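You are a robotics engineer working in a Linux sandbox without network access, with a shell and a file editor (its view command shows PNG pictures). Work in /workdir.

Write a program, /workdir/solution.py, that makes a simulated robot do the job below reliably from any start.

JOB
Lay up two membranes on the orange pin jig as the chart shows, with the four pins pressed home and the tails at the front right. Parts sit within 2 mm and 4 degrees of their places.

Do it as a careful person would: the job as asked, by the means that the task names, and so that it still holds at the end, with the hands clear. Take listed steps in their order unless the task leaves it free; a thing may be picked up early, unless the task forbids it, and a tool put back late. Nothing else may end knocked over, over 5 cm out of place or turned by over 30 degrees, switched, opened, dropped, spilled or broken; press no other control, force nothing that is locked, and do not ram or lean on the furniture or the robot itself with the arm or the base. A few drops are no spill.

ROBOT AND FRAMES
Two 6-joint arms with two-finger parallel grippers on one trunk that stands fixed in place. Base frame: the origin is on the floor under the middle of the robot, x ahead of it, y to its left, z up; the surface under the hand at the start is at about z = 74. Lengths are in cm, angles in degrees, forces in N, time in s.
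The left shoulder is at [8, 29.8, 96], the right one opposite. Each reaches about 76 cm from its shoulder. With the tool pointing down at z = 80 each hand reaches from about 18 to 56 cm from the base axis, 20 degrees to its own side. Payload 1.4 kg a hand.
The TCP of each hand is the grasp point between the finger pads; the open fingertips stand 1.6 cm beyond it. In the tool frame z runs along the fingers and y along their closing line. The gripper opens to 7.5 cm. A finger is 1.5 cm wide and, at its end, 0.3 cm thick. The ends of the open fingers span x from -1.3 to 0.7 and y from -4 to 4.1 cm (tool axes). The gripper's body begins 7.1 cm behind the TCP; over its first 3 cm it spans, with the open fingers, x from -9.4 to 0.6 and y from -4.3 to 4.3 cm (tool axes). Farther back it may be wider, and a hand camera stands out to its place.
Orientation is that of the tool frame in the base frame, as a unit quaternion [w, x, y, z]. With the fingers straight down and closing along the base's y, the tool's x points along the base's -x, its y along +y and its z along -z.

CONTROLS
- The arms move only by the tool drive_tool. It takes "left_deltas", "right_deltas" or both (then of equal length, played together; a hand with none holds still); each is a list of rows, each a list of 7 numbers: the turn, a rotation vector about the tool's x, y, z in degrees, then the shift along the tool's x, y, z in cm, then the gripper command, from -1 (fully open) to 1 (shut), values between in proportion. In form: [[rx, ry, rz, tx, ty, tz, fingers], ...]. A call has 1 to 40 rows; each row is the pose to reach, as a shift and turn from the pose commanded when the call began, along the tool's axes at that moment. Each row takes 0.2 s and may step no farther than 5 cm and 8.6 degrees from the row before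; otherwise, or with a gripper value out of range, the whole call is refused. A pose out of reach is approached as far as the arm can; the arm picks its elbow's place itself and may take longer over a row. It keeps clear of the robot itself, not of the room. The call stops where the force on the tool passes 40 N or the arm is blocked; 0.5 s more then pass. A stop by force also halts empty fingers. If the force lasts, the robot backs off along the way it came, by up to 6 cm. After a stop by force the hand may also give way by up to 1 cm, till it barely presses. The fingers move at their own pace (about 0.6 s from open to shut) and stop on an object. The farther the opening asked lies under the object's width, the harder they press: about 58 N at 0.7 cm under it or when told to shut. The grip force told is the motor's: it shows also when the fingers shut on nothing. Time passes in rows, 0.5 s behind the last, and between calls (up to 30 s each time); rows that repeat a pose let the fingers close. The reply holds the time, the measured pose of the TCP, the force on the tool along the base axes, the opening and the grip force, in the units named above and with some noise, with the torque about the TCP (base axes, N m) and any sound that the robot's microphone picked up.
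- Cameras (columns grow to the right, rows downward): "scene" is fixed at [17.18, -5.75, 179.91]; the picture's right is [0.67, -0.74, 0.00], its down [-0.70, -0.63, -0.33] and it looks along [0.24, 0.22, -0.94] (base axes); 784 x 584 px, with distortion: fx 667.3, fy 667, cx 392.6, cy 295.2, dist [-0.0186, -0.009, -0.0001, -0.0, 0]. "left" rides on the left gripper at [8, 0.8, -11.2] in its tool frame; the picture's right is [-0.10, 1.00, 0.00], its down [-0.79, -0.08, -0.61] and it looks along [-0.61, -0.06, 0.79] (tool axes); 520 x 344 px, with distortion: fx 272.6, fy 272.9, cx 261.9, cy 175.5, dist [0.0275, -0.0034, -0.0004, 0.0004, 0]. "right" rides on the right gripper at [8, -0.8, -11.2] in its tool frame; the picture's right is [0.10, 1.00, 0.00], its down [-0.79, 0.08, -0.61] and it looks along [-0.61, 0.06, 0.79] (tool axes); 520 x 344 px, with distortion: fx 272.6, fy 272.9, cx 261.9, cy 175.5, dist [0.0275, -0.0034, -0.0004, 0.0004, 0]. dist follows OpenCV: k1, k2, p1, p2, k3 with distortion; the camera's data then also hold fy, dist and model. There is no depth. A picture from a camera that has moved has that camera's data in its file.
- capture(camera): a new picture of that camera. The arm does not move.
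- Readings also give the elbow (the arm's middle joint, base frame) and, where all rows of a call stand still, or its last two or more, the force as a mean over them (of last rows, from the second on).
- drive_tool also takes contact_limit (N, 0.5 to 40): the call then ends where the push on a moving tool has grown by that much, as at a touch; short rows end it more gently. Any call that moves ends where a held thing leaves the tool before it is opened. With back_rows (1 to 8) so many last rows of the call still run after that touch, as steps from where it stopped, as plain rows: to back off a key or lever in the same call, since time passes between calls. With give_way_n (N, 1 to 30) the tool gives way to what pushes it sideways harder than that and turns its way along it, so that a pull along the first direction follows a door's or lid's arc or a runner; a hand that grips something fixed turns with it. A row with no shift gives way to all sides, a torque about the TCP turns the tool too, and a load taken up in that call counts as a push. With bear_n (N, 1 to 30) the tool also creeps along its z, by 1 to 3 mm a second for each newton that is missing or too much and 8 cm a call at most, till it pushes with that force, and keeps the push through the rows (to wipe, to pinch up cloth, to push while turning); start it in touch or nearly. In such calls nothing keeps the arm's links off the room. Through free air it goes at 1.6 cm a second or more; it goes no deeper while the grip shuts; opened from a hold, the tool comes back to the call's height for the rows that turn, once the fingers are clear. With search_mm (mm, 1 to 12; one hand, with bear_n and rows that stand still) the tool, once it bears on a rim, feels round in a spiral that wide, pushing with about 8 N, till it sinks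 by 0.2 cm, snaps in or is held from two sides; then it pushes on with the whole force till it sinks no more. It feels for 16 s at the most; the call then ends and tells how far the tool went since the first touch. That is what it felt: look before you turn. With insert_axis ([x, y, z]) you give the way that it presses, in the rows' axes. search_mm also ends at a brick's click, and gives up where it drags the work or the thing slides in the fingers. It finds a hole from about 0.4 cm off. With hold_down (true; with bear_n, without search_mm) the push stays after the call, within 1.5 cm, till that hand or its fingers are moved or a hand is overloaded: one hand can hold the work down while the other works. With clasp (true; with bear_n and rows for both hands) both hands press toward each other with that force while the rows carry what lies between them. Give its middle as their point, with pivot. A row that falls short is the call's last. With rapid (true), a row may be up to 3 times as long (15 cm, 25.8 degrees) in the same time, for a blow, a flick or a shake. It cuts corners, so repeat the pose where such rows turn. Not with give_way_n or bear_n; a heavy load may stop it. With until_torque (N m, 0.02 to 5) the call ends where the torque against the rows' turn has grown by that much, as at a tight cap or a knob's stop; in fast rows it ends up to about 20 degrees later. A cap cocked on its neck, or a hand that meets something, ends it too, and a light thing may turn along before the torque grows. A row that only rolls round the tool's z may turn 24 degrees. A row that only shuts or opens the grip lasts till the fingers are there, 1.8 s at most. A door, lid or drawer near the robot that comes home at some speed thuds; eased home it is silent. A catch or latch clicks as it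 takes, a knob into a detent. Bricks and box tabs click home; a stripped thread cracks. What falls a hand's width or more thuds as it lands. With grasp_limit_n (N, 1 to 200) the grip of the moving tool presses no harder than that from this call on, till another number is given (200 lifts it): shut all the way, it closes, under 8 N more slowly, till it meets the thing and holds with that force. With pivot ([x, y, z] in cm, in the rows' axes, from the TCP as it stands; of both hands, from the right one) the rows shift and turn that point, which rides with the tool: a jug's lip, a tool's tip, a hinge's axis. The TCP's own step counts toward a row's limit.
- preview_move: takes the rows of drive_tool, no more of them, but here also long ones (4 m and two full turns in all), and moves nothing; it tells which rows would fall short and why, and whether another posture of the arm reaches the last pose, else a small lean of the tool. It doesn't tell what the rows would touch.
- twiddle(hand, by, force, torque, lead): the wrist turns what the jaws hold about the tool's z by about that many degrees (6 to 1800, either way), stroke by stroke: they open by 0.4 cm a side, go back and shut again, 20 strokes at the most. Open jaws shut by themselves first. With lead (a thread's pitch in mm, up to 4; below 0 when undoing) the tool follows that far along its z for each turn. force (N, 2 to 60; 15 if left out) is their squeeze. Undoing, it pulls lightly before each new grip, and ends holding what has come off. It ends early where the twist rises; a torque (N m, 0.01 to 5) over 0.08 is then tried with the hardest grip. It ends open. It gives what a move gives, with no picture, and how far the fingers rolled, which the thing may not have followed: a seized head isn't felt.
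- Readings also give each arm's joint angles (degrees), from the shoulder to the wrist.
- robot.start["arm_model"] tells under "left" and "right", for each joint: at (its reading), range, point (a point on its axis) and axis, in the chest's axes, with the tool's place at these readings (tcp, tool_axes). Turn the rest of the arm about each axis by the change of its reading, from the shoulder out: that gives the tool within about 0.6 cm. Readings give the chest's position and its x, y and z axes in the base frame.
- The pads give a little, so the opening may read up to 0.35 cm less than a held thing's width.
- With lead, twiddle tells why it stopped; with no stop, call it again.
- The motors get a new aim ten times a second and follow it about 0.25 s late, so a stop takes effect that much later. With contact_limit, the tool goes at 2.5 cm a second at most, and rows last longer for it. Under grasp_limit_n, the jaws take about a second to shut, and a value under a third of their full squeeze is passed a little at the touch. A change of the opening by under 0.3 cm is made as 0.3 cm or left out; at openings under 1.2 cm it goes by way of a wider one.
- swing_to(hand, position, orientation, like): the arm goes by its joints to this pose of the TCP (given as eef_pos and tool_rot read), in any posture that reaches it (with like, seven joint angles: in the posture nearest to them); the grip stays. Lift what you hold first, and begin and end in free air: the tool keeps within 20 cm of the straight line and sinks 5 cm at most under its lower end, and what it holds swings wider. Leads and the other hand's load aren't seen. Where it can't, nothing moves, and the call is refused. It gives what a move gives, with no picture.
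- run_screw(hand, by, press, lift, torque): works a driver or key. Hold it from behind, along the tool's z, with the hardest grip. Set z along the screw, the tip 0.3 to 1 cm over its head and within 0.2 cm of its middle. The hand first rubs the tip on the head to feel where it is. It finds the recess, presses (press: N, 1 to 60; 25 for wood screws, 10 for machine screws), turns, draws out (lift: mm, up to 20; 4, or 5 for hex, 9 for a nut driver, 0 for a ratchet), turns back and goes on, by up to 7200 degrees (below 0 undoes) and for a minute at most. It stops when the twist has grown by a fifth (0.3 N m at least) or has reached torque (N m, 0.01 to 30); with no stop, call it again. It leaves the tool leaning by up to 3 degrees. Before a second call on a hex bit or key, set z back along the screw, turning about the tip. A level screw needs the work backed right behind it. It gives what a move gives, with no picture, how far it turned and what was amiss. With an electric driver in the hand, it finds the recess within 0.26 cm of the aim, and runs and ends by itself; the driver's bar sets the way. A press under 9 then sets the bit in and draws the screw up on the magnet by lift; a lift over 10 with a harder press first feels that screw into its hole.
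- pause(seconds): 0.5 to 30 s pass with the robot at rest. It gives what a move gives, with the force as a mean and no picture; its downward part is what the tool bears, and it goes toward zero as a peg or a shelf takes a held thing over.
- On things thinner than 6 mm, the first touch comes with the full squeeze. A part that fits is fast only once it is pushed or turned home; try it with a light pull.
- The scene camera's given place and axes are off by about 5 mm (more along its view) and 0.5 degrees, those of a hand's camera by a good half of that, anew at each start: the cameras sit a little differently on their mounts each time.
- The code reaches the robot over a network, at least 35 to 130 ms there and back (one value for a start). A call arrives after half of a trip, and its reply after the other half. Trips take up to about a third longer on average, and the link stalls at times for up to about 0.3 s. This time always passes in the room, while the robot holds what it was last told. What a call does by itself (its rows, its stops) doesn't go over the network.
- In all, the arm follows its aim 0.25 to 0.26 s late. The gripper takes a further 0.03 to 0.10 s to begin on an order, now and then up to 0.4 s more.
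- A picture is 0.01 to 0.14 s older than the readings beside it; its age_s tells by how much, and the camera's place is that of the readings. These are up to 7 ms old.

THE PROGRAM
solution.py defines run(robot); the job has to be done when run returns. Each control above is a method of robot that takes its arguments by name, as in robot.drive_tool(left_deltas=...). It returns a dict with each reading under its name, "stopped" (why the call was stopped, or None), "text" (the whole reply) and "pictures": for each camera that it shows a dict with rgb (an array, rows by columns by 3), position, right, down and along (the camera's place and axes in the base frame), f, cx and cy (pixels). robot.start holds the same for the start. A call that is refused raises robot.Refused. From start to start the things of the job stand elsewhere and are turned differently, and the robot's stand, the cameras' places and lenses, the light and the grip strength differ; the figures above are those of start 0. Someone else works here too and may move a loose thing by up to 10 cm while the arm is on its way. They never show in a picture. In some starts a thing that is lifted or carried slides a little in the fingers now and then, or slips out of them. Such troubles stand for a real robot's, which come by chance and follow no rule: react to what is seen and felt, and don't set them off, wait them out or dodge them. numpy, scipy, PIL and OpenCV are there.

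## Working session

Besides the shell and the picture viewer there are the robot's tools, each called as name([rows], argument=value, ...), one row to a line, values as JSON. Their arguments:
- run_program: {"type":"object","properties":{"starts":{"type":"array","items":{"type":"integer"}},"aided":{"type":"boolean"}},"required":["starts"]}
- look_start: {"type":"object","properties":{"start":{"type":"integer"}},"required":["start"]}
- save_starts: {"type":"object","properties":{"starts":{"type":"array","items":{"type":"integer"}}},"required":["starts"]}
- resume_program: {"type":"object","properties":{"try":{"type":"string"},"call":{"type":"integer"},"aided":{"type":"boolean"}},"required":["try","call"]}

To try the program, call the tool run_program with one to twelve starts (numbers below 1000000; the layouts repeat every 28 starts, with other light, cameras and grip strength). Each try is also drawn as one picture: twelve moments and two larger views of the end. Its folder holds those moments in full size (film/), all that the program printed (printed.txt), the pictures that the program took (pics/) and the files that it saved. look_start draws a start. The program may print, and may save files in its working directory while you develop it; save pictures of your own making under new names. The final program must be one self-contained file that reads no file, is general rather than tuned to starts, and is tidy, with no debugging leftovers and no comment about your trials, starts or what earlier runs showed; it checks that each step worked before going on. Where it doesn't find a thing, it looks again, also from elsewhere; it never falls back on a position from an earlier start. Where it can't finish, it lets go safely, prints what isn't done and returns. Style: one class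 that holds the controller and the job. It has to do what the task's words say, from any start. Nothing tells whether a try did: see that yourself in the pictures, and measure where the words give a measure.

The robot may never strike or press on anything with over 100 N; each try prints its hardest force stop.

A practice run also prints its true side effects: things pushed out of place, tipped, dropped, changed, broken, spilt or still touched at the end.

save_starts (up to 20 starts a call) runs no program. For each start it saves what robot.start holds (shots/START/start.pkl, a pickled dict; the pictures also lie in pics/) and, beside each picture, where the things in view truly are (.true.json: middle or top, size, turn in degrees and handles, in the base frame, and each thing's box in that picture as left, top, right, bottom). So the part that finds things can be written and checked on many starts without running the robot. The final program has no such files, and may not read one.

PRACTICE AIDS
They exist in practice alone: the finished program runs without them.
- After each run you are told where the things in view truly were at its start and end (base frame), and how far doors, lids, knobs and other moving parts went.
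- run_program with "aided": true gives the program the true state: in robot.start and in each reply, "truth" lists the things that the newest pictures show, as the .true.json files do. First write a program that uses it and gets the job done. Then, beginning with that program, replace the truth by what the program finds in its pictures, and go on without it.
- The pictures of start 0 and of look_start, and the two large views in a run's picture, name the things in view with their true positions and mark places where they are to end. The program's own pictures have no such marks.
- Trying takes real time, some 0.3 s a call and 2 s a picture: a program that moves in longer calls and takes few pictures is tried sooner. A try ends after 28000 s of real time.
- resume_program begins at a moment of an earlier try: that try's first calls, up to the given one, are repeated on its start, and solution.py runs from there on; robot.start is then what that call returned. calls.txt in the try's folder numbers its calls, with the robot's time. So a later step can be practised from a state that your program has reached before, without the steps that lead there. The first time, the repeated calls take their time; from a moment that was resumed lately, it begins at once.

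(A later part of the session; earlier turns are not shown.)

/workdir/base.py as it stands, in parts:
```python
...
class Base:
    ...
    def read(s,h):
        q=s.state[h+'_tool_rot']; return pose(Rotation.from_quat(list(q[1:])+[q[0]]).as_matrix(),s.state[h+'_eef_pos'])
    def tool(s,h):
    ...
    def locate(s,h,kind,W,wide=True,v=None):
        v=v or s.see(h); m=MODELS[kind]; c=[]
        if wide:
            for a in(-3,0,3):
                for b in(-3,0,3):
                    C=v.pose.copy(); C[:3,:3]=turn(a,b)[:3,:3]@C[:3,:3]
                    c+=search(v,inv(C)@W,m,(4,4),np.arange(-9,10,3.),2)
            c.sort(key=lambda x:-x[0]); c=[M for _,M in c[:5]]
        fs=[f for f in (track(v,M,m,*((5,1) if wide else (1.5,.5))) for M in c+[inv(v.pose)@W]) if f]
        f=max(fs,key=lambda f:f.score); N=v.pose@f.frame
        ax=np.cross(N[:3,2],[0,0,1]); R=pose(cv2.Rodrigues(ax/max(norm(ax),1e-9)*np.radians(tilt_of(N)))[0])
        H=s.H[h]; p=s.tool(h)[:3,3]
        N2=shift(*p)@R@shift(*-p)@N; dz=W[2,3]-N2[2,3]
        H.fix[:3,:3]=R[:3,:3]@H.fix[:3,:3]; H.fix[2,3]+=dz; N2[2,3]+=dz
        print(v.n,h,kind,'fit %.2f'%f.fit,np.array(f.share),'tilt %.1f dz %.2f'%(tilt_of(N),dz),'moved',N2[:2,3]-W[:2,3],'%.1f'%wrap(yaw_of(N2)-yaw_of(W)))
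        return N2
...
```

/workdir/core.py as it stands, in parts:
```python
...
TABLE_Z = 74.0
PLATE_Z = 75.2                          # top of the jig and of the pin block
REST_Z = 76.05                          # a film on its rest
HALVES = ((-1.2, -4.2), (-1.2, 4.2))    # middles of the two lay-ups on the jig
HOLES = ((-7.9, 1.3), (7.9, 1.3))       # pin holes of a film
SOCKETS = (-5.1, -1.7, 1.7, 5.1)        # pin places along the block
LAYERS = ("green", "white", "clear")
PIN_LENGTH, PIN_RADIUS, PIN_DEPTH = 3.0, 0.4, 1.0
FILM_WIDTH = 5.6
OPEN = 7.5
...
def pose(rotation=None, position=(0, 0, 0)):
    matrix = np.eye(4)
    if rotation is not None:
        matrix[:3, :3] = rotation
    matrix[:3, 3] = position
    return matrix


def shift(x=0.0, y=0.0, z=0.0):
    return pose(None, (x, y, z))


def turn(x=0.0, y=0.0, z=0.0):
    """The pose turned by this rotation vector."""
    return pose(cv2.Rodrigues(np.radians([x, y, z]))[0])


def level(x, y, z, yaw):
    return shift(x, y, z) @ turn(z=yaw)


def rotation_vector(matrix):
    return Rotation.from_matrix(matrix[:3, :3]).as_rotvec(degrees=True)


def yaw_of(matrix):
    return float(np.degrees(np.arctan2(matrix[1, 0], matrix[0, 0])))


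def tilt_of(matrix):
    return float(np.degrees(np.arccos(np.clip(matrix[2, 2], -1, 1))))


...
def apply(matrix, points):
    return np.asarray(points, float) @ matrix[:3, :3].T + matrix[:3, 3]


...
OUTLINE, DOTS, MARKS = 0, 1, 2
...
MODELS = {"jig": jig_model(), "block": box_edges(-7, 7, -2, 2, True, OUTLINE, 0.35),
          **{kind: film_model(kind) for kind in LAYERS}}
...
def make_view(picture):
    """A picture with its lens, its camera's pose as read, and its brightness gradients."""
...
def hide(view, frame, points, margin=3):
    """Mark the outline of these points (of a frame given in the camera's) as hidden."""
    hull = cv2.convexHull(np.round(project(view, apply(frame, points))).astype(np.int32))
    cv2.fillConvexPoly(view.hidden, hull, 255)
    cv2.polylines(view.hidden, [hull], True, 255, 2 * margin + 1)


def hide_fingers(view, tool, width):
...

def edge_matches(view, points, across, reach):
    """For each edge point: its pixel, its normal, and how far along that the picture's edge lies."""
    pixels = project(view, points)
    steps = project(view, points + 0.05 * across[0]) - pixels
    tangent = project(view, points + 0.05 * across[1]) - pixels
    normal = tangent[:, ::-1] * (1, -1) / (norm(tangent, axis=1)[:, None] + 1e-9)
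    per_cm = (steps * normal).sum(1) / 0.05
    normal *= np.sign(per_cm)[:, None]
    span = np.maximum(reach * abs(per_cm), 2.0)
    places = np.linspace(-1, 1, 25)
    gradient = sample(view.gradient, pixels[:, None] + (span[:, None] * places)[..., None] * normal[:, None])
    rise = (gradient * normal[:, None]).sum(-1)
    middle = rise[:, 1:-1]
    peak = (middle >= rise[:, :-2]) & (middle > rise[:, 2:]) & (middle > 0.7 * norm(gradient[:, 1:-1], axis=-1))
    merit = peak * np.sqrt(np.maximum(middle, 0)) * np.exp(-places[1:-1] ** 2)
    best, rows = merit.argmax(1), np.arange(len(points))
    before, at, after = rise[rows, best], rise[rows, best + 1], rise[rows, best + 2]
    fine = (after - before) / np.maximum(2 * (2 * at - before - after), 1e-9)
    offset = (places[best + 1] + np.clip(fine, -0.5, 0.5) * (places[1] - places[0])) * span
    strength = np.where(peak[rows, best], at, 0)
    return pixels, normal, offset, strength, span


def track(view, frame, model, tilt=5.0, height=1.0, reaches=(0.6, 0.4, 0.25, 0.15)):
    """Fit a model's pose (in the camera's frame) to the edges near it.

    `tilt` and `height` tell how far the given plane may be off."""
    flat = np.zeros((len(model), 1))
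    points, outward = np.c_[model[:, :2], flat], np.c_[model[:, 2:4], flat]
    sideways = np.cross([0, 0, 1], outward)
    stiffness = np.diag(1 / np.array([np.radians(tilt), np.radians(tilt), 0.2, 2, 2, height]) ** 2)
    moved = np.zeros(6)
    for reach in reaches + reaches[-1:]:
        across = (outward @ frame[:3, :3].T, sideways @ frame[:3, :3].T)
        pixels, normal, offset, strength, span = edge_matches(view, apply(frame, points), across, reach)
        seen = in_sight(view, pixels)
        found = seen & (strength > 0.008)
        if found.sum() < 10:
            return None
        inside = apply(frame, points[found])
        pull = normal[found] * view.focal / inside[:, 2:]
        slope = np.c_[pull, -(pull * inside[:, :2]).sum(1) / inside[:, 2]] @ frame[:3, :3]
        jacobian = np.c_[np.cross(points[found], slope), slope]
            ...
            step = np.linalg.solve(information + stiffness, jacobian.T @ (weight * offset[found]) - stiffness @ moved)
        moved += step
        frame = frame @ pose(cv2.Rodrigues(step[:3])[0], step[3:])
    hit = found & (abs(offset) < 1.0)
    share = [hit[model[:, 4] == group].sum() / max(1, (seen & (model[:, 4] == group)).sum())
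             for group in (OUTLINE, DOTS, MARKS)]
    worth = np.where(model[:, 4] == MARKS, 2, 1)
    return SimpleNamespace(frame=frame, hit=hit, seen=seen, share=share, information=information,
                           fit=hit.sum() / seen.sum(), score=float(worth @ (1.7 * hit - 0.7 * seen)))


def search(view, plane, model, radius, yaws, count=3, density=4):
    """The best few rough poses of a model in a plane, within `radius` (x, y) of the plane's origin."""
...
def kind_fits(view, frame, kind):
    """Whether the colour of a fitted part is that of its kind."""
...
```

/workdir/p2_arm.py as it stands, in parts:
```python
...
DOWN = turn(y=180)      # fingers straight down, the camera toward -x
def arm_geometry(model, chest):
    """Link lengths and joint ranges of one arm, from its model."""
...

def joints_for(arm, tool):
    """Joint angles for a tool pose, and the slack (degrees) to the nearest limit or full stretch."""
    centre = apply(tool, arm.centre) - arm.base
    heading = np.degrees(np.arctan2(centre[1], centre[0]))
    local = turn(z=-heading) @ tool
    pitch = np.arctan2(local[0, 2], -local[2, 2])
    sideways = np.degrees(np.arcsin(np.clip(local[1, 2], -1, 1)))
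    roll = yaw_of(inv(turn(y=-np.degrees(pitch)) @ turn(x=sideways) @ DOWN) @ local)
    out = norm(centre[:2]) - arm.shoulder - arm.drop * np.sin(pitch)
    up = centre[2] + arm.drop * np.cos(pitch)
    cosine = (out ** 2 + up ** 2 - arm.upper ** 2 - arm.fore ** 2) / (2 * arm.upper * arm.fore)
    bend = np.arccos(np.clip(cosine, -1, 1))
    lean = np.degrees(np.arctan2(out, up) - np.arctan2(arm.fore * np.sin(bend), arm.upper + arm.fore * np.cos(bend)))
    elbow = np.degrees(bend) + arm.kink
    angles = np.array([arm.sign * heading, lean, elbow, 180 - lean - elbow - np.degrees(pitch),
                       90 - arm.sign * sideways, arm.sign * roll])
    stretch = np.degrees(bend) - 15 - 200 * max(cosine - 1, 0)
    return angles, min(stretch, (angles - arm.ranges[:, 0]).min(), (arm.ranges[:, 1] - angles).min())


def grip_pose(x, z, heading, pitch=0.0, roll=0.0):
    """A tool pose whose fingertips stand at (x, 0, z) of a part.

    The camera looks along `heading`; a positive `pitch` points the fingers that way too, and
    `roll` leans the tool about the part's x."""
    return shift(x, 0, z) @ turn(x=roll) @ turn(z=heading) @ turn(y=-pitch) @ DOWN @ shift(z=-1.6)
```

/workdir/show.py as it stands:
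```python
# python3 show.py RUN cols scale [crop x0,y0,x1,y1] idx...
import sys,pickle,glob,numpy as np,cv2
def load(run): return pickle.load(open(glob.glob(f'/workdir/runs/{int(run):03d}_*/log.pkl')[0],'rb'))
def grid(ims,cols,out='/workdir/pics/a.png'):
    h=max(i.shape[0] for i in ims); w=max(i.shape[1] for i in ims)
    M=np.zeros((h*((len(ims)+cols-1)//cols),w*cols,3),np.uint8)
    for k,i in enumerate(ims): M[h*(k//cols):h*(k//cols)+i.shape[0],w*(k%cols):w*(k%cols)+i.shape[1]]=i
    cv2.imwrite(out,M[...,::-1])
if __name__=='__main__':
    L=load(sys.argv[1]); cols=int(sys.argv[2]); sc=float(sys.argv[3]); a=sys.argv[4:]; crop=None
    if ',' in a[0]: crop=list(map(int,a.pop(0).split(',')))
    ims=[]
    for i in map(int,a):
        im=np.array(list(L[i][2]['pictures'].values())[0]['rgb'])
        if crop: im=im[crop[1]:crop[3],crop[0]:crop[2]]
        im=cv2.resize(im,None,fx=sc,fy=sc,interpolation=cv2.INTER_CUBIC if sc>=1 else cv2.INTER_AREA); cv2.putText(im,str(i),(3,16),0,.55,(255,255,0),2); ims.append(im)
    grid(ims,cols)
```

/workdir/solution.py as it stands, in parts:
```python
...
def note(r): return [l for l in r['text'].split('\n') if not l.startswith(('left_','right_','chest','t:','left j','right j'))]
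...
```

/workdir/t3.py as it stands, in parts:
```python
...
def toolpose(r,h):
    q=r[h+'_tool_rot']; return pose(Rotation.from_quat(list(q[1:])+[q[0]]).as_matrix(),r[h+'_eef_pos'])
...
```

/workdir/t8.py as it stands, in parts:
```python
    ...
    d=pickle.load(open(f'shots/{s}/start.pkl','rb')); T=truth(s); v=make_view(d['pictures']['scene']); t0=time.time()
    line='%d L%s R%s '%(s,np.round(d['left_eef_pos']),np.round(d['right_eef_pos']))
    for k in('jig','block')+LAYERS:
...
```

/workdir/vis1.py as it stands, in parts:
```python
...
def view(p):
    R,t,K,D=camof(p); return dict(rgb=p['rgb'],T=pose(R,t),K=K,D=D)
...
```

```bash
cd /workdir && python3 - <<'EOF'
import re
s=open('p1_vision.py').read()
s=s.replace('''def edge_matches(view, points, across, reach):
    """For each edge point: its pixel, its normal, and how far along that the picture's edge lies."""''','''def edge_matches(view, points, across, reach, signed):
    """For each edge point: its pixel, its normal, and how far along that the picture's edge lies."""''')
s=s.replace('''    rise = (gradient * normal[:, None]).sum(-1)
''','''    rise = (gradient * normal[:, None]).sum(-1)
    rise = np.where(signed[:, None], rise, abs(rise))
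''')
s=s.replace('''def track(view, frame, model, tilt=5.0, height=1.0, reaches=(0.6, 0.4, 0.25, 0.15)):
    """Fit a model's pose (in the camera's frame) to the edges near it.

    `tilt` and `height` tell how far the given plane may be off."""''','''def track(view, frame, model, doubt=(1.5, 1.5, 5, 1, 1, 0.5), signed=True):
    """Fit a model's pose (in the camera's frame) to the edges near it.

    `doubt` tells how far the given pose may be off: three turns, then three shifts.  Unless
    `signed`, either side of an outline or dot may be the brighter one."""''')
s=s.replace('''    stiffness = np.diag(1 / np.array([np.radians(tilt), np.radians(tilt), 0.2, 2, 2, height]) ** 2)
    moved = np.zeros(6)
    for reach in reaches + reaches[-1:]:''','''    stiffness = np.diag(1 / np.r_[np.radians(doubt[:3]), doubt[3:]] ** 2)
    signed = (model[:, 4] == MARKS) | signed
    moved = np.zeros(6)
    for reach in (0.6, 0.4, 0.25, 0.15, 0.15):''')
s=s.replace("edge_matches(view, apply(frame, points), across, reach)","edge_matches(view, apply(frame, points), across, reach, signed)")
s=s.replace("fit=hit.sum() / seen.sum(),","fit=hit.sum() / seen.sum(), shown=seen.mean(),")
s+='''

def find(view, kind, near, radius, yaws, model=None, tilts=(0,), signed=True):
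    """The best fit of a part within `radius` of a level pose (base frame), or None.

    `tilts` are the errors of the camera's pose to try about each level axis."""
    model = MODELS[kind] if model is None else model
    guesses = []
    for about_x, about_y in itertools.product(tilts, tilts):
        camera = shift(*view.pose[:3, 3]) @ turn(about_x, about_y) @ pose(view.pose[:3, :3])
        guesses += search(view, inv(camera) @ near, model, radius, yaws, 5)
    guesses = [frame for _, frame in sorted(guesses, key=lambda guess: -guess[0])[:8]]
    doubt = (4, 4, 8, 2, 2, 1.5) if len(tilts) > 1 else (2, 2, 8, 2, 2, 0.7)
    fits = [track(view, frame, model, doubt, signed) for frame in guesses + [inv(view.pose) @ near]]
    fits = [fit for fit in fits if fit and kind_fits(view, fit.frame, kind) and tilt_of(view.pose @ fit.frame) < 12]
    return max(fits, key=lambda fit: fit.score, default=None)


def footprint(kind, margin=0.0):
    """The corners of a part."""
    low, high = MODELS[kind][:, :2].min(0) - margin, MODELS[kind][:, :2].max(0) + margin
    return np.array([(x, y, 0) for x in (low[0], high[0]) for y in (low[1], high[1])])
'''
open('p1_vision.py','w').write(s)
s=open('p2_arm.py').read()
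s=s.replace('''def joints_for(arm, tool):
    """Joint angles for a tool pose, and the slack (degrees) to the nearest limit or full stretch."""
    centre = apply(tool, arm.centre) - arm.base
    heading = np.degrees(np.arctan2(centre[1], centre[0]))
    local = turn(z=-heading) @ tool
    pitch = np.arctan2(local[0, 2], -local[2, 2])
    sideways = np.degrees(np.arcsin(np.clip(local[1, 2], -1, 1)))
    roll = yaw_of(inv(turn(y=-np.degrees(pitch)) @ turn(x=sideways) @ DOWN) @ local)
''','''def wrist_pose(heading, pitch, sideways, roll):
    return turn(z=heading) @ turn(y=-pitch) @ turn(x=sideways) @ DOWN @ turn(z=roll)


def wrist_angles(arm, tool):
    """The angles that `wrist_pose` takes for this tool pose."""
    centre = apply(tool, arm.centre) - arm.base
    heading = np.degrees(np.arctan2(centre[1], centre[0]))
    local = turn(z=-heading) @ tool
    pitch, sideways = np.degrees([np.arctan2(local[0, 2], -local[2, 2]), np.arcsin(np.clip(local[1, 2], -1, 1))])
    return np.array([heading, pitch, sideways, yaw_of(wrist_pose(0, pitch, sideways, 0).T @ local)])


def joints_for(arm, tool):
    """Joint angles for a tool pose, and the slack (degrees) to the nearest limit or full stretch."""
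    centre = apply(tool, arm.centre) - arm.base
    heading, pitch, sideways, roll = wrist_angles(arm, tool)
    pitch = np.radians(pitch)
''')
s+='''

def hand_points(width):
    """The outermost points of a hand: fingertips, finger slides and camera."""
    half = width / 2
    return np.array([(x, side * y, z) for side in (-1, 1) for x, y, z in (
        (0, half + 0.3, 1.6), (0.5, half + 2.7, -6.3), (-9.4, max(half + 2.7, 4.3), -7.1), (10.4, 2.5, -10.5))])
'''
open('p2_arm.py','w').write(s)
EOF
cat p1_vision.py p2_arm.py > core.py; python3 - <<'EOF'
from t3 import *
st=pickle.load(open('shots/0/start.pkl','rb'))
A={h:arm_geometry(st['arm_model'][h],np.array(st['chest position'])) for h in('left','right')}
print(A['left'])
for h in A:
    T=toolpose(st,h); print(joints_for(A[h],T),st[h+'_joint angles'],abs(wrist_pose(*wrist_angles(A[h],T))-T)[:3,:3].max())
t=time.time()
for i in range(1000): joints_for(A['left'],T)
print(time.time()-t)
EOF
```

```text
namespace(base=array([ 6.  , 30.01, 96.01]), sign=np.float64(-1.0), shoulder=np.float64(1.9956452590578317), upper=np.float64(26.40014204507241), fore=np.float64(25.226042099386103), kink=np.float64(13.776670992500044), drop=np.float64(7.401333029398595), centre=array([ -4.39,  -0.  , -16.63]), ranges=array([[-148.,  173.],
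       [ -88.,  118.],
       [   2.,  175.],
       [ -88.,   88.],
       [   2.,  178.],
       [-118.,  118.]]))
(array([  4.45,  -1.54, 148.34,  32.42,  93.48, -18.89]), np.float64(26.659326012052162)) [4.3, -1.6, 0.0, 148.3, 32.6, 93.4, -19.0] 3.3306690738754696e-16
(array([47.82, 24.65, 79.78, 75.74, 90.32, 47.59]), np.float64(12.259733479693182)) [47.9, 24.7, 0.0, 79.7, 75.8, 90.3, 47.6] 2.220446049250313e-16
0.1434769630432129
```

```bash
cd /workdir && ls && grep -n "^def \|^[A-Z_]* *=" core.py | tr '\n' ';' | cut -c1-2500
```

```text
__pycache__
base.py
core.py
dev.py
kin.py
mont.py
p1_vision.py
p2_arm.py
pics
runs
shots
show.py
solution.py
start0
sum.py
t1.py
t2.py
t3.py
t4.py
t5.py
t6.py
t7.py
t8.py
vis0.py
vis1.py
15:TABLE_Z = 74.0;16:PLATE_Z = 75.2                          # top of the jig and of the pin block;17:REST_Z = 76.05                          # a film on its rest;18:HALVES = ((-1.2, -4.2), (-1.2, 4.2))    # middles of the two lay-ups on the jig;19:HOLES = ((-7.9, 1.3), (7.9, 1.3))       # pin holes of a film;20:SOCKETS = (-5.1, -1.7, 1.7, 5.1)        # pin places along the block;21:LAYERS = ("green", "white", "clear");23:FILM_WIDTH = 5.6;24:OPEN = 7.5;29:def pose(rotation=None, position=(0, 0, 0)):;37:def shift(x=0.0, y=0.0, z=0.0):;41:def turn(x=0.0, y=0.0, z=0.0):;46:def level(x, y, z, yaw):;50:def rotation_vector(matrix):;54:def yaw_of(matrix):;58:def tilt_of(matrix):;62:def wrap(angle):;66:def apply(matrix, points):;70:def upright(matrix):;82:def circle_edges(x, y, radius, bright, group, count=6):;88:def line_edges(start, end, group, step=0.6):;98:def box_edges(x0, x1, y0, y1, bright, group, step=0.6):;103:def dot_edges(x, y, radius, bright):;108:def film_model(kind):;121:def jig_model():;133:MODELS = {"jig": jig_model(), "block": box_edges(-7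, 7, -2, 2, True, OUTLINE, 0.35),;139:def make_view(picture):;153:def project(view, points):;165:def rays(view, pixels):;172:def sample(image, pixels):;179:def in_sight(view, pixels, margin=2):;185:def hide(view, frame, points, margin=3):;192:def hide_fingers(view, tool, width):;201:def plane_pixels(view, plane, half, density):;208:def colour_at(view, frame, points):;215:def edge_matches(view, points, across, reach, signed):;239:def track(view, frame, model, doubt=(1.5, 1.5, 5, 1, 1, 0.5), signed=True):;278:def search(view, plane, model, radius, yaws, count=3, density=4):;312:def kind_fits(view, frame, kind):;331:def find(view, kind, near, radius, yaws, model=None, tilts=(0,), signed=True):;347:def footprint(kind, margin=0.0):;355:DOWN = turn(y=180)      # fingers straight down, the camera toward -x;358:def arm_geometry(model, chest):;374:def wrist_pose(heading, pitch, sideways, roll):;378:def wrist_angles(arm, tool):;387:def joints_for(arm, tool):;404:def grip_pose(x, z, heading, pitch=0.0, roll=0.0):;412:def hand_points(width):;
```

```bash
cd /workdir && cat > p3_job.py <<'EOF'


# ---------------------------------------------------------------- the job

TRAVEL_Z = 83.5                         # the TCP's height between places
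BODY_X, BODY_Z = 16.7, 86.0             # the hands keep ahead of the trunk, or above it
FILM_SQUEEZE, PIN_SQUEEZE, PIN_PUSH = 10, 200, 28
TRIES = 6


class MembraneJob:
    """Drives both arms by what their cameras see, sets the pins and lays up the films."""

    def __init__(self, robot):
        self.robot, self.state = robot, robot.start
        chest = np.array(robot.start["chest position"], float)
        self.hands = [SimpleNamespace(name=name, side=side, arm=arm_geometry(robot.start["arm_model"][name], chest),
                                      error=np.eye(4), gauged=False, parked=False, width=OPEN, load=None)
                      for name, side in (("left", 1), ("right", -1))]
        self.parts = []
        self.wall = 42.0                # the table is taken to be free of tall things up to this x
        self.sockets = list(SOCKETS)    # places in the block that may still hold a pin
        self.bushes = [(half, hole) for half in (1, 0) for hole in (0, 1)]      # still without a pin
        self.stacks = [0, 0]            # films on each half

    # ------------------------------------------------------------ moving

    def reading(self, hand):
        w, x, y, z = self.state[hand.name + "_tool_rot"]
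        return pose(Rotation.from_quat([x, y, z, w]).as_matrix(), self.state[hand.name + "_eef_pos"])

    def opening(self, hand):
        return self.state[hand.name + "_width"]

    def tool(self, hand):
        """Where the tool is: its reading, less the error that the camera has shown."""
        read = self.reading(hand)
        return pose(hand.error[:3, :3] @ read[:3, :3], read[:3, 3] + hand.error[:3, 3])

    @staticmethod
    def aim(hand, goal):
        """The reading at which the tool is at `goal`."""
        return pose(hand.error[:3, :3].T @ goal[:3, :3], goal[:3, 3] - hand.error[:3, 3])

    def slack(self, hand, goal, width):
        """Positive where the arm can take this pose, clear of the trunk; in degrees, roughly."""
        aim = self.aim(hand, goal)
        points = apply(aim, hand_points(width))
        gap = np.maximum(points[:, 0] - BODY_X, np.minimum(points[:, 2] - BODY_Z, points[:, 0] - 11)).min()
        return min(joints_for(hand.arm, aim)[1], 10 * gap)

    def clear_of_chart(self, goal, width):
        points = apply(goal, hand_points(width))
        return (points[:, 0] < self.wall + 0.35 * (points[:, 2] - TABLE_Z)).all()

    def within_reach(self, hand, goal):
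        """The pose itself, or else the nearest one at its height that the arm can take."""
        out = goal[:2, 3] - hand.arm.base[:2]
        for step in sorted(np.arange(-30, 12, 0.75), key=abs):
            moved = shift(*(step * out / norm(out))) @ goal
            if self.slack(hand, moved, hand.width) > 1:
                return moved
        return goal

    def drive(self, hand, goal=None, width=None, step=3.5, wait=0, **options):
        """Move in a straight line, turning the way that the wrist allows; `wait` rows stand still."""
        hand.width = hand.width if width is None else width
        hand.parked = False
        start = self.reading(hand)
        end = start if goal is None else self.aim(hand, goal)
        first, last = wrist_angles(hand.arm, start), wrist_angles(hand.arm, end)
        swing = abs(last - first) @ (0, 1, 1, 0) + abs((last - first) @ (1, 0, 0, -1))
        count = max(1, int(np.ceil(max(norm(end[:3, 3] - start[:3, 3]) / step, swing / 7))))
        rows = []
        for share in np.arange(1, count + 1)[:22] / count:
            between = pose(wrist_pose(*(first + share * (last - first)))[:3, :3],
                           start[:3, 3] + share * (end[:3, 3] - start[:3, 3]))
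            move = inv(start) @ between
            rows.append([*rotation_vector(move).tolist(), *move[:3, 3].tolist(), 1 - 2 * hand.width / OPEN])
        self.state = self.robot.drive_tool(**{hand.name + "_deltas": rows + rows[-1:] * wait}, **options)
        if count > len(rows) and not self.state["stopped"] and "out of reach" not in self.state["text"]:
            self.drive(hand, goal, step=step, wait=wait, **options)

    def holds(self, hand):
        """Whether the load is still between the fingers."""
        size = 2 * PIN_RADIUS if hand.load.kind == "pin" else FILM_WIDTH
        return self.opening(hand) > size - 0.45

    def travel(self, hand, goal, width=None):
        """Go to a pose above everything that lies on the table, and in front of the chart."""
        for other in self.hands:
            if other is not hand and not other.parked and goal[1, 3] * hand.side < 40:
                self.park(other)
        start = self.tool(hand)
        ends = [shift(z=max(0.0, TRAVEL_Z - end[2, 3])) @ end for end in (start, goal)]
        way = [self.within_reach(hand, end) for end in ends]
        if norm(goal[:2, 3] - start[:2, 3]) > 12 or norm(rotation_vector(inv(start) @ goal)) > 25:
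            way[1:1] = [self.within_reach(hand, shift(x=min(0.0, self.wall - 12 - end[0, 3])) @ end) for end in ends]
        for point in way + [goal]:
            move = inv(self.tool(hand)) @ point
            if norm(move[:3, 3]) > 1 or norm(rotation_vector(move)) > 3:
                self.drive(hand, point, width)
            if hand.load and not self.holds(hand):
                return
        if width is not None and abs(self.opening(hand) - width) > 0.3:
            self.drive(hand, width=width, wait=1)

    def park(self, hand):
        if not hand.parked:
            self.travel(hand, shift(25, 45 * hand.side, 98) @ DOWN)
            hand.parked = True

    # ------------------------------------------------------------ looking

    def see(self, hand):
        view = make_view(self.robot.capture(camera=hand.name)["pictures"][hand.name])
        view.tool = inv(view.pose) @ self.reading(hand)
        view.pose = self.tool(hand) @ inv(view.tool)
        hide_fingers(view, view.tool, self.opening(hand))
        return view

    def known(self, kind):
        return [part for part in self.parts if part.kind == kind]

    def lacking(self, kind):
        """How many parts of this kind the job still needs and has not found."""
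        if kind in LAYERS:
            return sum(count <= LAYERS.index(kind) for count in self.stacks) - len(self.known(kind))
        return 1 - len(self.known(kind))

    def survey(self, view, middle, radius, tilts=(0,)):
        """Note the parts in a picture that have not been found yet."""
        for part in self.parts:
            hide(view, inv(view.pose) @ part.frame, footprint(part.kind))
        for kind in ("jig", "white", "green", "clear", "block"):
            height = REST_Z if kind in LAYERS else PLATE_Z
            while self.lacking(kind) > 0:
                fit = find(view, kind, level(*middle, height, 0), radius, np.arange(-180, 180, 4.0), tilts=tilts)
                self.note("survey", kind, fit and (round(fit.fit, 2), round(fit.shown, 2), (view.pose @ fit.frame)[:3, 3], yaw_of(view.pose @ fit.frame)))
                if not fit or fit.fit < (0.8 if kind == "block" else 0.62) or fit.shown < 0.5:
                    break
                frame = view.pose @ fit.frame
                self.parts.append(SimpleNamespace(kind=kind, frame=level(*frame[:2, 3], height, yaw_of(frame))))
                hide(view, fit.frame, footprint(kind))

    def look_around(self, kinds):
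        """Look with the scene camera, then with the hands, till the parts of these kinds are found."""
        for hand in self.hands:
            self.park(hand)
        self.survey(make_view(self.robot.capture(camera="scene")["pictures"]["scene"]), (46, 10), (30, 60))
        for x, y, side in [(x, y, side) for y in (8, 38) for side in (1, -1) for x in (26, 38)]:
            if all(self.lacking(kind) <= 0 for kind in kinds):
                return
            hand = self.hands[side < 0]
            self.travel(hand, self.within_reach(hand, shift(x, side * y, 98) @ DOWN), OPEN)
            self.survey(self.see(hand), (x + 10, side * y), (22, 28), (0,) if hand.gauged else (-4, 0, 4))
        lost = [kind for kind in kinds if self.lacking(kind) > 0]
        if lost:
            raise RuntimeError("could not find: " + ", ".join(lost))

    def part(self, kind):
        if not self.known(kind):
            self.look_around([kind])
        return self.known(kind)[0]

    def model_of(self, part):
        """The edges of a part that no film covers."""
        model = MODELS[part.kind]
        if part.kind == "jig":
            for (x, y), count in zip(HALVES, self.stacks):
                covered = (abs(model[:, 1] - y) < 3.0) & (model[:, 0] - x > -9.1) & (model[:, 4] != OUTLINE)
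                model = model[~covered] if count else model
        return model

    def measure(self, hand, part, view=None):
        """Find a level part with a hand's camera.  Its tilt and height show the arm's error."""
        view = view or self.see(hand)
        yaws = np.arange(-44, 45, 4.0)
        fit = find(view, part.kind, part.frame, (12, 12), yaws if part.kind == "block" else np.r_[yaws, yaws + 180],
                   self.model_of(part), (0,) if hand.gauged else (-4, 0, 4))
        if not fit or fit.fit < 0.55 or fit.hit.sum() < 30:
            self.note("measure failed", part.kind, fit and (fit.fit, fit.hit.sum()))
            return False
        seen, tcp = view.pose @ fit.frame, self.tool(hand)[:3, 3]
        found = level(*seen[:2, 3], part.frame[2, 3], yaw_of(seen))
        if not hand.gauged and norm(found[:2, 3] - part.frame[:2, 3]) < 5 and abs(yaw_of(inv(found) @ part.frame)) < 9:
            found = part.frame
            correction = found @ inv(seen)
        else:
            correction = shift(*tcp) @ pose((found @ inv(seen))[:3, :3]) @ shift(*-tcp)
            correction[2, 3] += found[2, 3] - (correction @ seen)[2, 3]
            found = correction @ seen
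        self.note("measure", hand.name, part.kind, "fit %.2f n %d" % (fit.fit, fit.hit.sum()), np.array(fit.share), "tilt %.1f" % tilt_of(seen), "d", apply(correction, tcp) - tcp, "moved", (inv(part.frame) @ found)[:2, 3], "%.1f" % yaw_of(inv(part.frame) @ found))
        hand.error = pose(correction[:3, :3] @ hand.error[:3, :3], hand.error[:3, 3] + apply(correction, tcp) - tcp)
        hand.gauged, part.frame = True, found
        if part.kind == "jig":
            self.wall = max(self.wall, apply(found, footprint("jig"))[:, 0].max() + 2)
        return True

    def forget(self, part):
        self.parts = [other for other in self.parts if other is not part]

    def look_at(self, hand, part):
        """Measure a part from a good height, empty-handed."""
        out = part.frame[:2, 3] - hand.arm.base[:2]
        above = level(*part.frame[:3, 3], np.degrees(np.arctan2(out[1], out[0]))) @ shift(-2) @ grip_pose(0, 13, 0, 10)
        self.travel(hand, self.within_reach(hand, above), OPEN)
        return self.measure(hand, part)

    def approach(self, hand, part, grip, width, heights):
        """Lower the open hand to `grip` (a pose in the part's frame), looking at each height.

        Gives up where the part is not where the grip was planned for."""
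        planned = part.frame
        self.travel(hand, self.within_reach(hand, shift(z=7) @ part.frame @ grip), width)
        for height in (*heights, 0, 0, 0, 0):
            if not self.measure(hand, part):
                self.drive(hand, self.within_reach(hand, shift(z=5) @ self.tool(hand)))
                if not self.measure(hand, part):
                    self.forget(part)
                return False
            moved = inv(planned) @ part.frame
            if norm(moved[:2, 3]) > 2.5 or abs(yaw_of(moved)) > 8:
                return False
            miss = inv(part.frame @ grip) @ self.tool(hand)
            if abs(miss[:3, 3]).max() < 0.17 and norm(rotation_vector(miss)) < 1.5:
                return True
            self.drive(hand, shift(z=height) @ part.frame @ grip, step=1.5)
        self.note("approach miss", miss[:3, 3], rotation_vector(miss))
        return abs(miss[:3, 3]).max() < 0.35

    def rise(self, hand, height):
        self.drive(hand, shift(z=height) @ self.tool(hand), step=1.0)

    # ------------------------------------------------------------ pins

    def bush(self, half, hole):
        return self.part("jig").frame @ shift(*HALVES[half]) @ shift(*HOLES[hole])

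    def pin_heading(self, hand, place, pitch, at_jig):
        """The cost of the best way to face an upright pin at `place`, and its heading there."""
        out = place[:2, 3] - hand.arm.base[:2]
        radial = np.degrees(np.arctan2(out[1], out[0])) - yaw_of(place)
        best = (np.inf, 0)
        for aside in range(-105, 106, 15):
            goals = [place @ grip_pose(0, height, radial + aside, pitch) for height in (0.5, 3.5)]
            slack = min(self.slack(hand, goal, 2.6) for goal in goals)
            if slack > 2 and (not at_jig or self.clear_of_chart(goals[0], 2.6)):
                best = min(best, (abs(aside) / 60 + 0.3 * max(0, 14 - slack), radial + aside))
        return best

    def plan_pin(self, half, hole):
        plans = []
        for hand, pitch in itertools.product(self.hands, (0, 10, 20, 28, 35)):
            cost = self.pin_heading(hand, self.bush(half, hole), pitch, True)[0] + abs(pitch - 10) / 10
            for socket in self.sockets if np.isfinite(cost) else ():
                extra, heading = self.pin_heading(hand, self.part("block").frame @ shift(socket), pitch, False)
                plans.append(SimpleNamespace(cost=cost + extra - 0.5 * (not hand.parked), hand=hand, pitch=pitch,
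                                             socket=socket, heading=heading))
        return min((plan for plan in plans if np.isfinite(plan.cost)), key=lambda plan: plan.cost, default=None)

    def take_pin(self, plan):
        hand, block = plan.hand, self.part("block")
        if not self.approach(hand, block, shift(plan.socket) @ grip_pose(0, 0.5, plan.heading, plan.pitch), 2.6, (2.3,)):
            return False
        self.drive(hand, width=0, wait=3, grasp_limit_n=PIN_SQUEEZE)
        self.sockets.remove(plan.socket)
        self.measure(hand, block)
        foot = block.frame @ shift(plan.socket, 0, -PIN_DEPTH) @ turn(z=plan.heading)
        hand.load = SimpleNamespace(kind="pin", frame=inv(self.tool(hand)) @ foot)
        self.note("pin", hand.load.frame[:3, 3], self.opening(hand))
        if self.holds(hand):
            self.rise(hand, 2.5)
        return self.holds(hand)

    def press_pin(self, hand, half, hole, pitch):
        """Set the held pin on a bush and press it till it snaps home."""
        heading = self.pin_heading(hand, self.bush(half, hole), pitch, True)[1]
        jig = self.part("jig")

        def over(height):
            return self.bush(half, hole) @ level(0, 0, height, heading) @ inv(hand.load.frame)

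        def foot():
            return (inv(self.bush(half, hole)) @ self.tool(hand) @ hand.load.frame)[:3, 3]

        self.travel(hand, self.within_reach(hand, over(5)))
        for height in (1.5, 0.4, 0.4, 0.4, 0.4, 0.4):
            if not self.holds(hand) or not self.measure(hand, jig):
                return False
            if norm(foot()[:2]) < 0.12 and foot()[2] < 0.7:
                break
            self.drive(hand, over(height), step=1.5)
        self.note("over bush", foot())
        downward = self.tool(hand)[:3, :3].T @ (0, 0, -1)
        self.drive(hand, wait=9, bear_n=PIN_PUSH, search_mm=4, insert_axis=downward.tolist())
        snapped = "snap" in self.state["text"]
        self.measure(hand, jig)
        self.note("pressed", snapped, foot())
        return snapped

    def let_go(self, hand, width):
        self.drive(hand, width=width, wait=2)
        hand.load = None
        self.rise(hand, 3)

    def set_pin(self, half, hole):
        for _ in range(TRIES):
            plan = self.plan_pin(half, hole)
            if plan is None:
                raise RuntimeError("no pin can be brought to a bush")
            self.note("pin plan", half, hole, plan.hand.name, plan.pitch, plan.socket, round(plan.heading), round(plan.cost, 1))
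            if self.take_pin(plan) and self.press_pin(plan.hand, half, hole, plan.pitch):
                self.let_go(plan.hand, 2.6)
                self.bushes.remove((half, hole))
                return
            if plan.hand.load:
                raise RuntimeError("pin trouble")
        raise RuntimeError("a pin would not go in")

    # ------------------------------------------------------------ films

    def half(self, index):
        return self.part("jig").frame @ shift(*HALVES[index])

    @staticmethod
    def leaning(lean):
        """A film turned about the line through its holes."""
        return shift(y=HOLES[0][1]) @ turn(x=lean) @ shift(y=-HOLES[0][1])

    def plan_lean(self, hand, place, grip, roll=0):
        """The cost of the best lean of a film, held by `grip`, over a place, and that lean."""
        best = (np.inf, 0)
        for lean in (0, 5, -5, 10, -10, 15, -15):
            if abs(lean + roll) <= 15 and abs(lean) / 3 < best[0]:
                goals = [place @ shift(z=height) @ self.leaning(lean) @ grip for height in (1.0, 3.0)]
                slack = min(self.slack(hand, goal, 6.6) for goal in goals)
                if slack > 2 and self.clear_of_chart(goals[0], 6.6):
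                    best = min(best, (abs(lean) / 3 + 0.25 * max(0, 14 - slack), lean))
        return best

    def plan_film(self, hand, source, place):
        """The easiest grip with which a hand can take a film from `source` to `place`."""
        best = SimpleNamespace(cost=np.inf)
        if max(norm(frame[:2, 3] - hand.arm.base[:2]) for frame in (source, place)) > 70:
            return best
        grips = sorted((abs(x) / 3 + abs(pitch) / 10 + abs(roll) / 3, x, heading, pitch, roll)
                       for x in (0, -2.5, 2.5, -5, 5) for heading in (0, 180)
                       for pitch in (0, 10, 20, 28, 35, -10, -20) for roll in (0, 5, -5, 10, -10))
        for cost, x, heading, pitch, roll in grips:
            if cost >= best.cost:
                break
            grip = grip_pose(x, -0.5 - FILM_WIDTH / 2 * np.sin(np.radians(abs(roll))), heading, pitch, roll)
            slack = min(self.slack(hand, source @ shift(z=height) @ grip, 7.0) for height in (0, 2))
            if slack > 2:
                cost += 0.25 * max(0, 14 - slack) + self.plan_lean(hand, place, grip, roll)[0]
                if cost < best.cost:
                    best = SimpleNamespace(cost=cost, hand=hand, grip=grip, roll=roll, text=(x, heading, pitch, roll))
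        return best

    def plan_route(self, film, index):
        """The first leg of a film's way to a half: straight there, or to the block for the other hand."""
        plans = []
        for hand, other in (self.hands, self.hands[::-1]):
            plans.append((self.plan_film(hand, film.frame, self.half(index)), 0, False))
            if self.known("block") and not self.sockets and film.frame[2, 3] > PLATE_Z + 0.5 and plans[-1][0].cost > 6:
                block = self.known("block")[0].frame
                shelf = block @ turn(z=180 * (abs(yaw_of(inv(block) @ film.frame)) > 90))
                plans.append((self.plan_film(hand, film.frame, shelf),
                              6 + self.plan_film(other, shelf, self.half(index)).cost, True))
        plan, extra, relay = min(plans, key=lambda entry: entry[0].cost + entry[1])
        plan.cost, plan.relay, plan.film, plan.index = plan.cost + extra, relay, film, index
        return plan

    def measure_load(self, hand, view):
        """Find the held film in the picture, and hide it there."""
        load = hand.load
        fits = []
        for tip, sink in ((0, 0), (0, -0.5), (5, 0), (-5, 0), (10, 0), (-10, 0)):
            tipped = shift(z=1.1) @ turn(y=tip) @ shift(z=-1.1)
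            fit = track(view, view.tool @ tipped @ load.frame @ shift(z=sink), MODELS[load.kind],
                        (2, 4, 1, 0.4, 0.15, 0.4), signed=False)
            fits += [fit] if fit else []
        fit = max(fits, key=lambda fit: fit.score, default=None)
        if not fit or fit.fit < 0.5:
            self.note("load not seen", fit and fit.fit)
            return False
        self.note("load", load.kind, "fit %.2f" % fit.fit, np.array(fit.share), (inv(view.tool @ load.frame) @ fit.frame)[:3, 3], rotation_vector(inv(view.tool @ load.frame) @ fit.frame))
        load.frame = inv(view.tool) @ fit.frame
        hide(view, fit.frame, np.c_[MODELS[load.kind][:, :2], np.zeros(len(MODELS[load.kind]))])
        return True

    def take_film(self, plan):
        hand, film = plan.hand, plan.film
        if not self.approach(hand, film, plan.grip, 7.0, (2.0,)):
            return False
        self.drive(hand, width=0, wait=3, grasp_limit_n=FILM_SQUEEZE)
        hand.load = SimpleNamespace(kind=film.kind, frame=inv(self.tool(hand)) @ film.frame)
        if not self.holds(hand) or not self.measure_load(hand, self.see(hand)):
            self.let_go(hand, 7.0)
            return False
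        self.forget(film)
        self.rise(hand, 2)
        return True

    def lower_film(self, hand, part, offset, roll):
        """Line the held film up over a place (`offset` in a part) and lower it there."""
        lean = self.plan_lean(hand, part.frame @ offset, inv(hand.load.frame), roll)[1]
        holes = np.c_[HOLES, (0, 0)]

        def over(height):
            return part.frame @ offset @ shift(z=height) @ self.leaning(lean) @ inv(hand.load.frame)

        def look():
            view = self.see(hand)
            if not self.holds(hand) or not self.measure_load(hand, view) or not self.measure(hand, part, view):
                return None
            miss = apply(inv(part.frame @ offset) @ self.tool(hand) @ hand.load.frame, holes) - holes
            self.note("holes", miss.ravel())
            return norm(miss[:, :2], axis=1).max(), miss[:, 2].max()

        self.travel(hand, self.within_reach(hand, over(7)))
        for attempt in range(10):
            miss = look()
            if miss is None:
                return False
            if miss[0] < 0.15 + 0.02 * attempt and miss[1] < 3.2:
                tips = apply(over(0), [(x, y, 1.6) for x in (-0.6, 0.5) for y in (-3.3, 3.3)])
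                low = part.frame[2, 3] + 0.35 - tips[:, 2].min()
                self.drive(hand, over(low), step=0.5)
                miss = look()
                if miss is None or (miss[0] < 0.35 and miss[1] < low + 0.4):
                    return miss is not None
                self.rise(hand, 2)
            else:
                self.drive(hand, over(2.7), step=1.5)
        return False

    def lay_film(self, kind):
        """Bring one film of this kind onto a half that waits for it."""
        for _ in range(TRIES):
            if self.lacking(kind) > 0:
                self.look_around([kind])
            films = self.known(kind)
            halves = [index for index in (0, 1) if self.stacks[index] == LAYERS.index(kind)]
            choices = [[self.plan_route(film, index) for film, index in zip(films, order)]
                       for order in itertools.permutations(halves)]
            plans = min(choices, key=lambda plans: sum(min(plan.cost, 100) for plan in plans))
            plan = min(plans, key=lambda plan: (plan.film.frame[2, 3] > PLATE_Z + 0.5, plan.relay, plan.cost))
            if not np.isfinite(plan.cost):
                raise RuntimeError(f"a {kind} film is out of reach")
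            self.note("film plan", kind, plan.hand.name, plan.index, plan.text, plan.relay, round(plan.cost, 1))
            hand = plan.hand
            if not self.take_film(plan):
                continue
            if plan.relay:
                block = self.part("block")
                offset = turn(z=180 * (abs(yaw_of(inv(block.frame) @ plan.film.frame)) > 90))
                if not self.lower_film(hand, block, offset, plan.roll):
                    raise RuntimeError("relay trouble")
                self.let_go(hand, 6.6)
                self.parts.append(SimpleNamespace(kind=kind, frame=block.frame @ offset @ shift(z=0.08)))
                continue
            if not self.lower_film(hand, self.part("jig"), shift(*HALVES[plan.index]), plan.roll):
                raise RuntimeError("film trouble")
            self.let_go(hand, 6.6)
            self.stacks[plan.index] += 1
            self.drive(hand, self.within_reach(hand, shift(z=4) @ self.tool(hand)), OPEN)
            self.measure(hand, self.part("jig"))
            return
        raise RuntimeError(f"a {kind} film could not be laid")

    # ------------------------------------------------------------ the whole job

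    def prepare(self):
        self.look_around(("jig", "block") + LAYERS)
        for hand in self.hands[::-1]:
            for _ in range(TRIES):
                if self.look_at(hand, self.part("jig")):
                    break
                self.forget(self.part("jig"))

    def run(self):
        try:
            self.prepare()
            for half, hole in list(self.bushes):
                self.set_pin(half, hole)
            for kind in LAYERS:
                self.lay_film(kind)
                self.lay_film(kind)
        except (RuntimeError, self.robot.Refused) as trouble:
            print("Not finished:", trouble)
        for hand in self.hands:
            self.park(hand)


def run(robot):
    MembraneJob(robot).run()
EOF
cat > devwrap.py <<'EOF'


# ---- development wrapper
import sys, pickle, time
np.set_printoptions(precision=2, suppress=True, linewidth=200)
class Logged:
    def __init__(s,robot): s.robot=robot; s.start=robot.start; s.Refused=robot.Refused; s.log=[('start',{},robot.start)]; s.notes=[]
    def __getattr__(s,name):
        f=getattr(s.robot,name)
        def call(**k):
            r=f(**k); s.log.append((name,k,r))
            x=[l[:170] for l in r['text'].split('\n') if not l.startswith(('left_','right_','chest','t:','left j','right j','taken','stops so far'))]
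            if x: print('   #',len(s.log)-1,name,x)
            return r
        return call
def _note(self,*a):
    print(len(self.robot.log)-1,*a,flush=True)
    self.robot.notes.append((len(self.robot.log)-1,a[0],[(h.error.copy(),h.load and (h.load.kind,h.load.frame.copy())) for h in self.hands],[(p.kind,p.frame.copy()) for p in self.parts],list(self.stacks)))
MembraneJob.note=_note
def run(robot):
    out=sys.stdout; sys.stdout=open('out.txt','w'); R=Logged(robot); t=time.process_time()
    try:
        MembraneJob(R).run(); R.capture(camera='scene')
    finally:
        print('cpu %.0f'%(time.process_time()-t)); sys.stdout.flush()
        for n,k,r in R.log:
            for p in r.get('pictures',{}).values(): p['rgb']=cv2.imencode('.png',np.ascontiguousarray(p['rgb']))[1]
        pickle.dump((R.log,R.notes),open('log2.pkl','wb'))
        out.write(''.join(l for l in open('out.txt') if l.startswith(('Not ','Done','The '))))
EOF
cat > mk.sh <<'EOF'
cd /workdir; cat p1_vision.py p2_arm.py > core.py; cat p1_vision.py p2_arm.py p3_job.py devwrap.py > solution.py; python3 -c "import solution"
EOF
python3 - <<'EOF'
s=open('/workdir/show.py').read()
s=s.replace("def load(run): return pickle.load(open(glob.glob(f'/workdir/runs/{int(run):03d}_*/log.pkl')[0],'rb'))",
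'''def load(run,notes=False):
    f=glob.glob(f'/workdir/runs/{int(run):03d}_*/log*.pkl')[0]; L=pickle.load(open(f,'rb'))
    if f.endswith('log.pkl'): return L
    for n,k,r in L[0]:
        for p in r.get('pictures',{}).values(): p['rgb']=cv2.imdecode(p['rgb'],-1)
    return L if notes else L[0]''')
open('/workdir/show.py','w').write(s)
EOF
sh mk.sh
```

```text
(no output)
```

run_program(starts=[8], aided=true)

```text
start 8: the program ran to its end; ended at 64 s after 55 calls; force stops 0; side effects: none; picture: runs/013_start8/film.png
truly, at the start (base frame, cm): pin jig middle [43.5, -1.0, 74.6], turned -90.0 degrees; clear keypad film middle [34.3, 27.7, 76.0], turned -101.0 degrees; green keypad film middle [43.1, 26.1, 76.0], turned -101.0 degrees; white spacer film middle [52.3, 26.3, 76.0], turned -101.0 degrees; white spacer film middle [28.7, -26.7, 76.0], turned -93.0 degrees; clear keypad film middle [37.6, -29.0, 76.0], turned -93.0 degrees; green keypad film middle [46.6, -29.5, 76.0], turned -93.0 degrees; register pin middle [30.8, 8.0, 75.7], turned -91.0 degrees; register pin middle [30.7, 4.6, 75.7], turned -91.0 degrees; register pin middle [30.7, 1.2, 75.7], turned -91.0 degrees; register pin middle [30.7, -2.2, 75.7], turned -91.0 degrees; pin block middle [30.7, 2.9, 74.6], turned -91.0 degrees; film rest middle [37.7, -27.1, 75.0], turned -93.0 degrees; film rest middle [43.5, 27.9, 75.0], turned -101.0 degrees; lay-up chart middle [69.9, -0.6, 87.3], turned -88.0 degrees
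truly, at the end (base frame, cm): pin jig middle [43.5, -1.0, 74.6], turned -90.0 degrees; clear keypad film middle [34.3, 27.7, 76.0], turned -101.0 degrees; green keypad film middle [43.1, 26.1, 76.0], turned -101.0 degrees; white spacer film middle [52.3, 26.3, 76.0], turned -101.0 degrees; white spacer film middle [28.7, -26.7, 76.0], turned -93.0 degrees; clear keypad film middle [37.6, -29.0, 76.0], turned -93.0 degrees; green keypad film middle [46.6, -29.5, 76.0], turned -93.0 degrees; register pin middle [49.0, 8.1, 75.7], turned -76.0 degrees; register pin middle [30.6, 4.3, 75.7], turned -90.0 degrees; register pin middle [30.5, 0.8, 75.7], turned -87.0 degrees; register pin middle [30.6, -2.5, 75.7], turned -90.0 degrees; pin block middle [30.6, 2.6, 74.6], turned -90.0 degrees; film rest middle [43.5, 27.9, 75.0], turned -101.0 degrees; film rest middle [37.7, -27.1, 75.0], turned -93.0 degrees; lay-up chart middle [69.9, -0.6, 87.3], turned -88.0 degrees
Not finished: pin trouble
```

```bash
cd /workdir && cut -c1-200 runs/013_start8/out.txt | head -120
```

```text
4 survey jig (np.float64(1.0), np.float64(1.0), array([42.1 , -0.72, 74.73]), -90.01579754476226)
4 survey white (np.float64(1.0), np.float64(1.0), array([50.92, 26.51, 75.61]), -100.83845194250232)
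4 survey white (np.float64(1.0), np.float64(1.0), array([ 27.34, -26.17,  76.01]), -92.79182529867906)
4 survey green (np.float64(0.95), np.float64(1.0), array([ 45.28, -27.19,  75.53]), -92.81465622814456)
4 survey green (np.float64(0.84), np.float64(1.0), array([42.18, 28.19, 75.39]), -100.51663551663049)
4 survey clear (np.float64(1.0), np.float64(1.0), array([33.21, 29.76, 76.23]), -100.79257485941817)
4 survey clear (np.float64(1.0), np.float64(1.0), array([ 36.26, -26.58,  76.02]), -92.71837700868763)
4 survey block (np.float64(1.0), np.float64(1.0), array([29.25,  3.32, 75.65]), -90.46560256201765)
7 measure right jig fit 1.00 n 416 [1. 1. 1.] tilt 2.5 d [-1.05 -0.55 -0.46] moved [-0.  0.] 0.0
10 measure left jig fit 1.00 n 404 [1. 1. 1.] tilt 3.0 d [-1.21  1.09 -0.25] moved [-0.  0.] 0.0
10 pin plan 1 0 left 10 -5.1 48 -0.5
12 measure left block fit 0.99 n 95 [0.99 0.   0.  ] tilt 0.3 d [ 0.   0.  -0.1] moved [ 0.35 -0.12] -0.2
14 measure left block fit 0.97 n 74 [0.97 0.   0.  ] tilt 0.1 d [0.   0.   0.14] moved [0.05 0.02] -0.0
16 measure left block fit 0.99 n 69 [0.99 0.   0.  ] tilt 0.7 d [ 0.    0.   -0.06] moved [-0.07  0.07] 0.2
18 measure left block fit 0.97 n 65 [0.97 0.   0.  ] tilt 0.3 d [0.   0.   0.06] moved [ 0.05 -0.05] 1.0
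18 pin [ 0.41 -0.07  3.02] 0.65
23 measure left jig fit 1.00 n 322 [0.98 1.   1.  ] tilt 0.8 d [0.   0.   0.04] moved [-0.    0.23] -0.1
25 measure left jig fit 1.00 n 307 [1. 1. 1.] tilt 0.1 d [0. 0. 0.] moved [0.   0.02] -0.0
27 measure left jig fit 1.00 n 286 [1.   0.99 1.  ] tilt 0.0 d [ 0.  0. -0.] moved [-0.02  0.04] 0.0
27 over bush [0.06 0.01 0.41]
   # 28 drive_tool ['the left tool went since the first touch: [0.0, 0.0, -0.62]', 'heard: snap', 'stopped in row 10 (left hand): it sank and bears again, or is held from two sides; the commanded pose
29 measure left jig fit 1.00 n 275 [1. 1. 1.] tilt 0.1 d [-0.    0.    0.07] moved [ 0.08 -0.08] -0.1
29 pressed True [ 0.  -0.1 -1. ]
31 pin plan 1 1 right 10 -1.7 146 0.0
36 measure right block fit 0.96 n 68 [0.96 0.   0.  ] tilt 0.7 d [-0.    0.   -1.01] moved [ 0.23 -0.55] -0.5
38 measure right block fit 0.99 n 75 [0.99 0.   0.  ] tilt 0.6 d [ 0.   -0.    0.81] moved [-0.72  0.25] 0.3
40 measure right block fit 0.72 n 43 [0.72 0.   0.  ] tilt 5.6 d [ 0.    0.   -0.48] moved [ 2.83 -0.05] 3.4
42 measure right block fit 0.95 n 74 [0.95 0.   0.  ] tilt 5.3 d [ 0.    0.   -0.38] moved [-1.99 -0.13] -3.6
44 measure right block fit 0.93 n 62 [0.93 0.   0.  ] tilt 0.4 d [ 0.   -0.    0.03] moved [ 0.42 -0.17] 0.1
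45 approach miss [-0.49  0.16 -0.12] [-1.04 -0.83 -0.64]
45 pin plan 1 1 right 10 -1.7 146 -0.5
47 measure right block fit 0.96 n 69 [0.96 0.   0.  ] tilt 0.3 d [ 0.    0.   -0.26] moved [-0.2   0.11] -0.2
49 measure right block fit 0.96 n 69 [0.96 0.   0.  ] tilt 0.6 d [0.   0.   0.14] moved [ 0.25 -0.02] 0.1
51 measure right block fit 0.93 n 65 [0.93 0.   0.  ] tilt 0.2 d [-0.   0.   0.1] moved [0.14 0.02] -0.2
53 measure right block fit 0.91 n 60 [0.91 0.   0.  ] tilt 0.3 d [ 0. -0.  0.] moved [-0.01 -0.01] 0.1
53 pin [0.4  0.04 3.06] 0.0
Not finished: pin trouble
cpu 9
```

```bash
cd /workdir && python3 show.py 13 3 1 36 38 40 42 44 53
```

```text
(no output)
```

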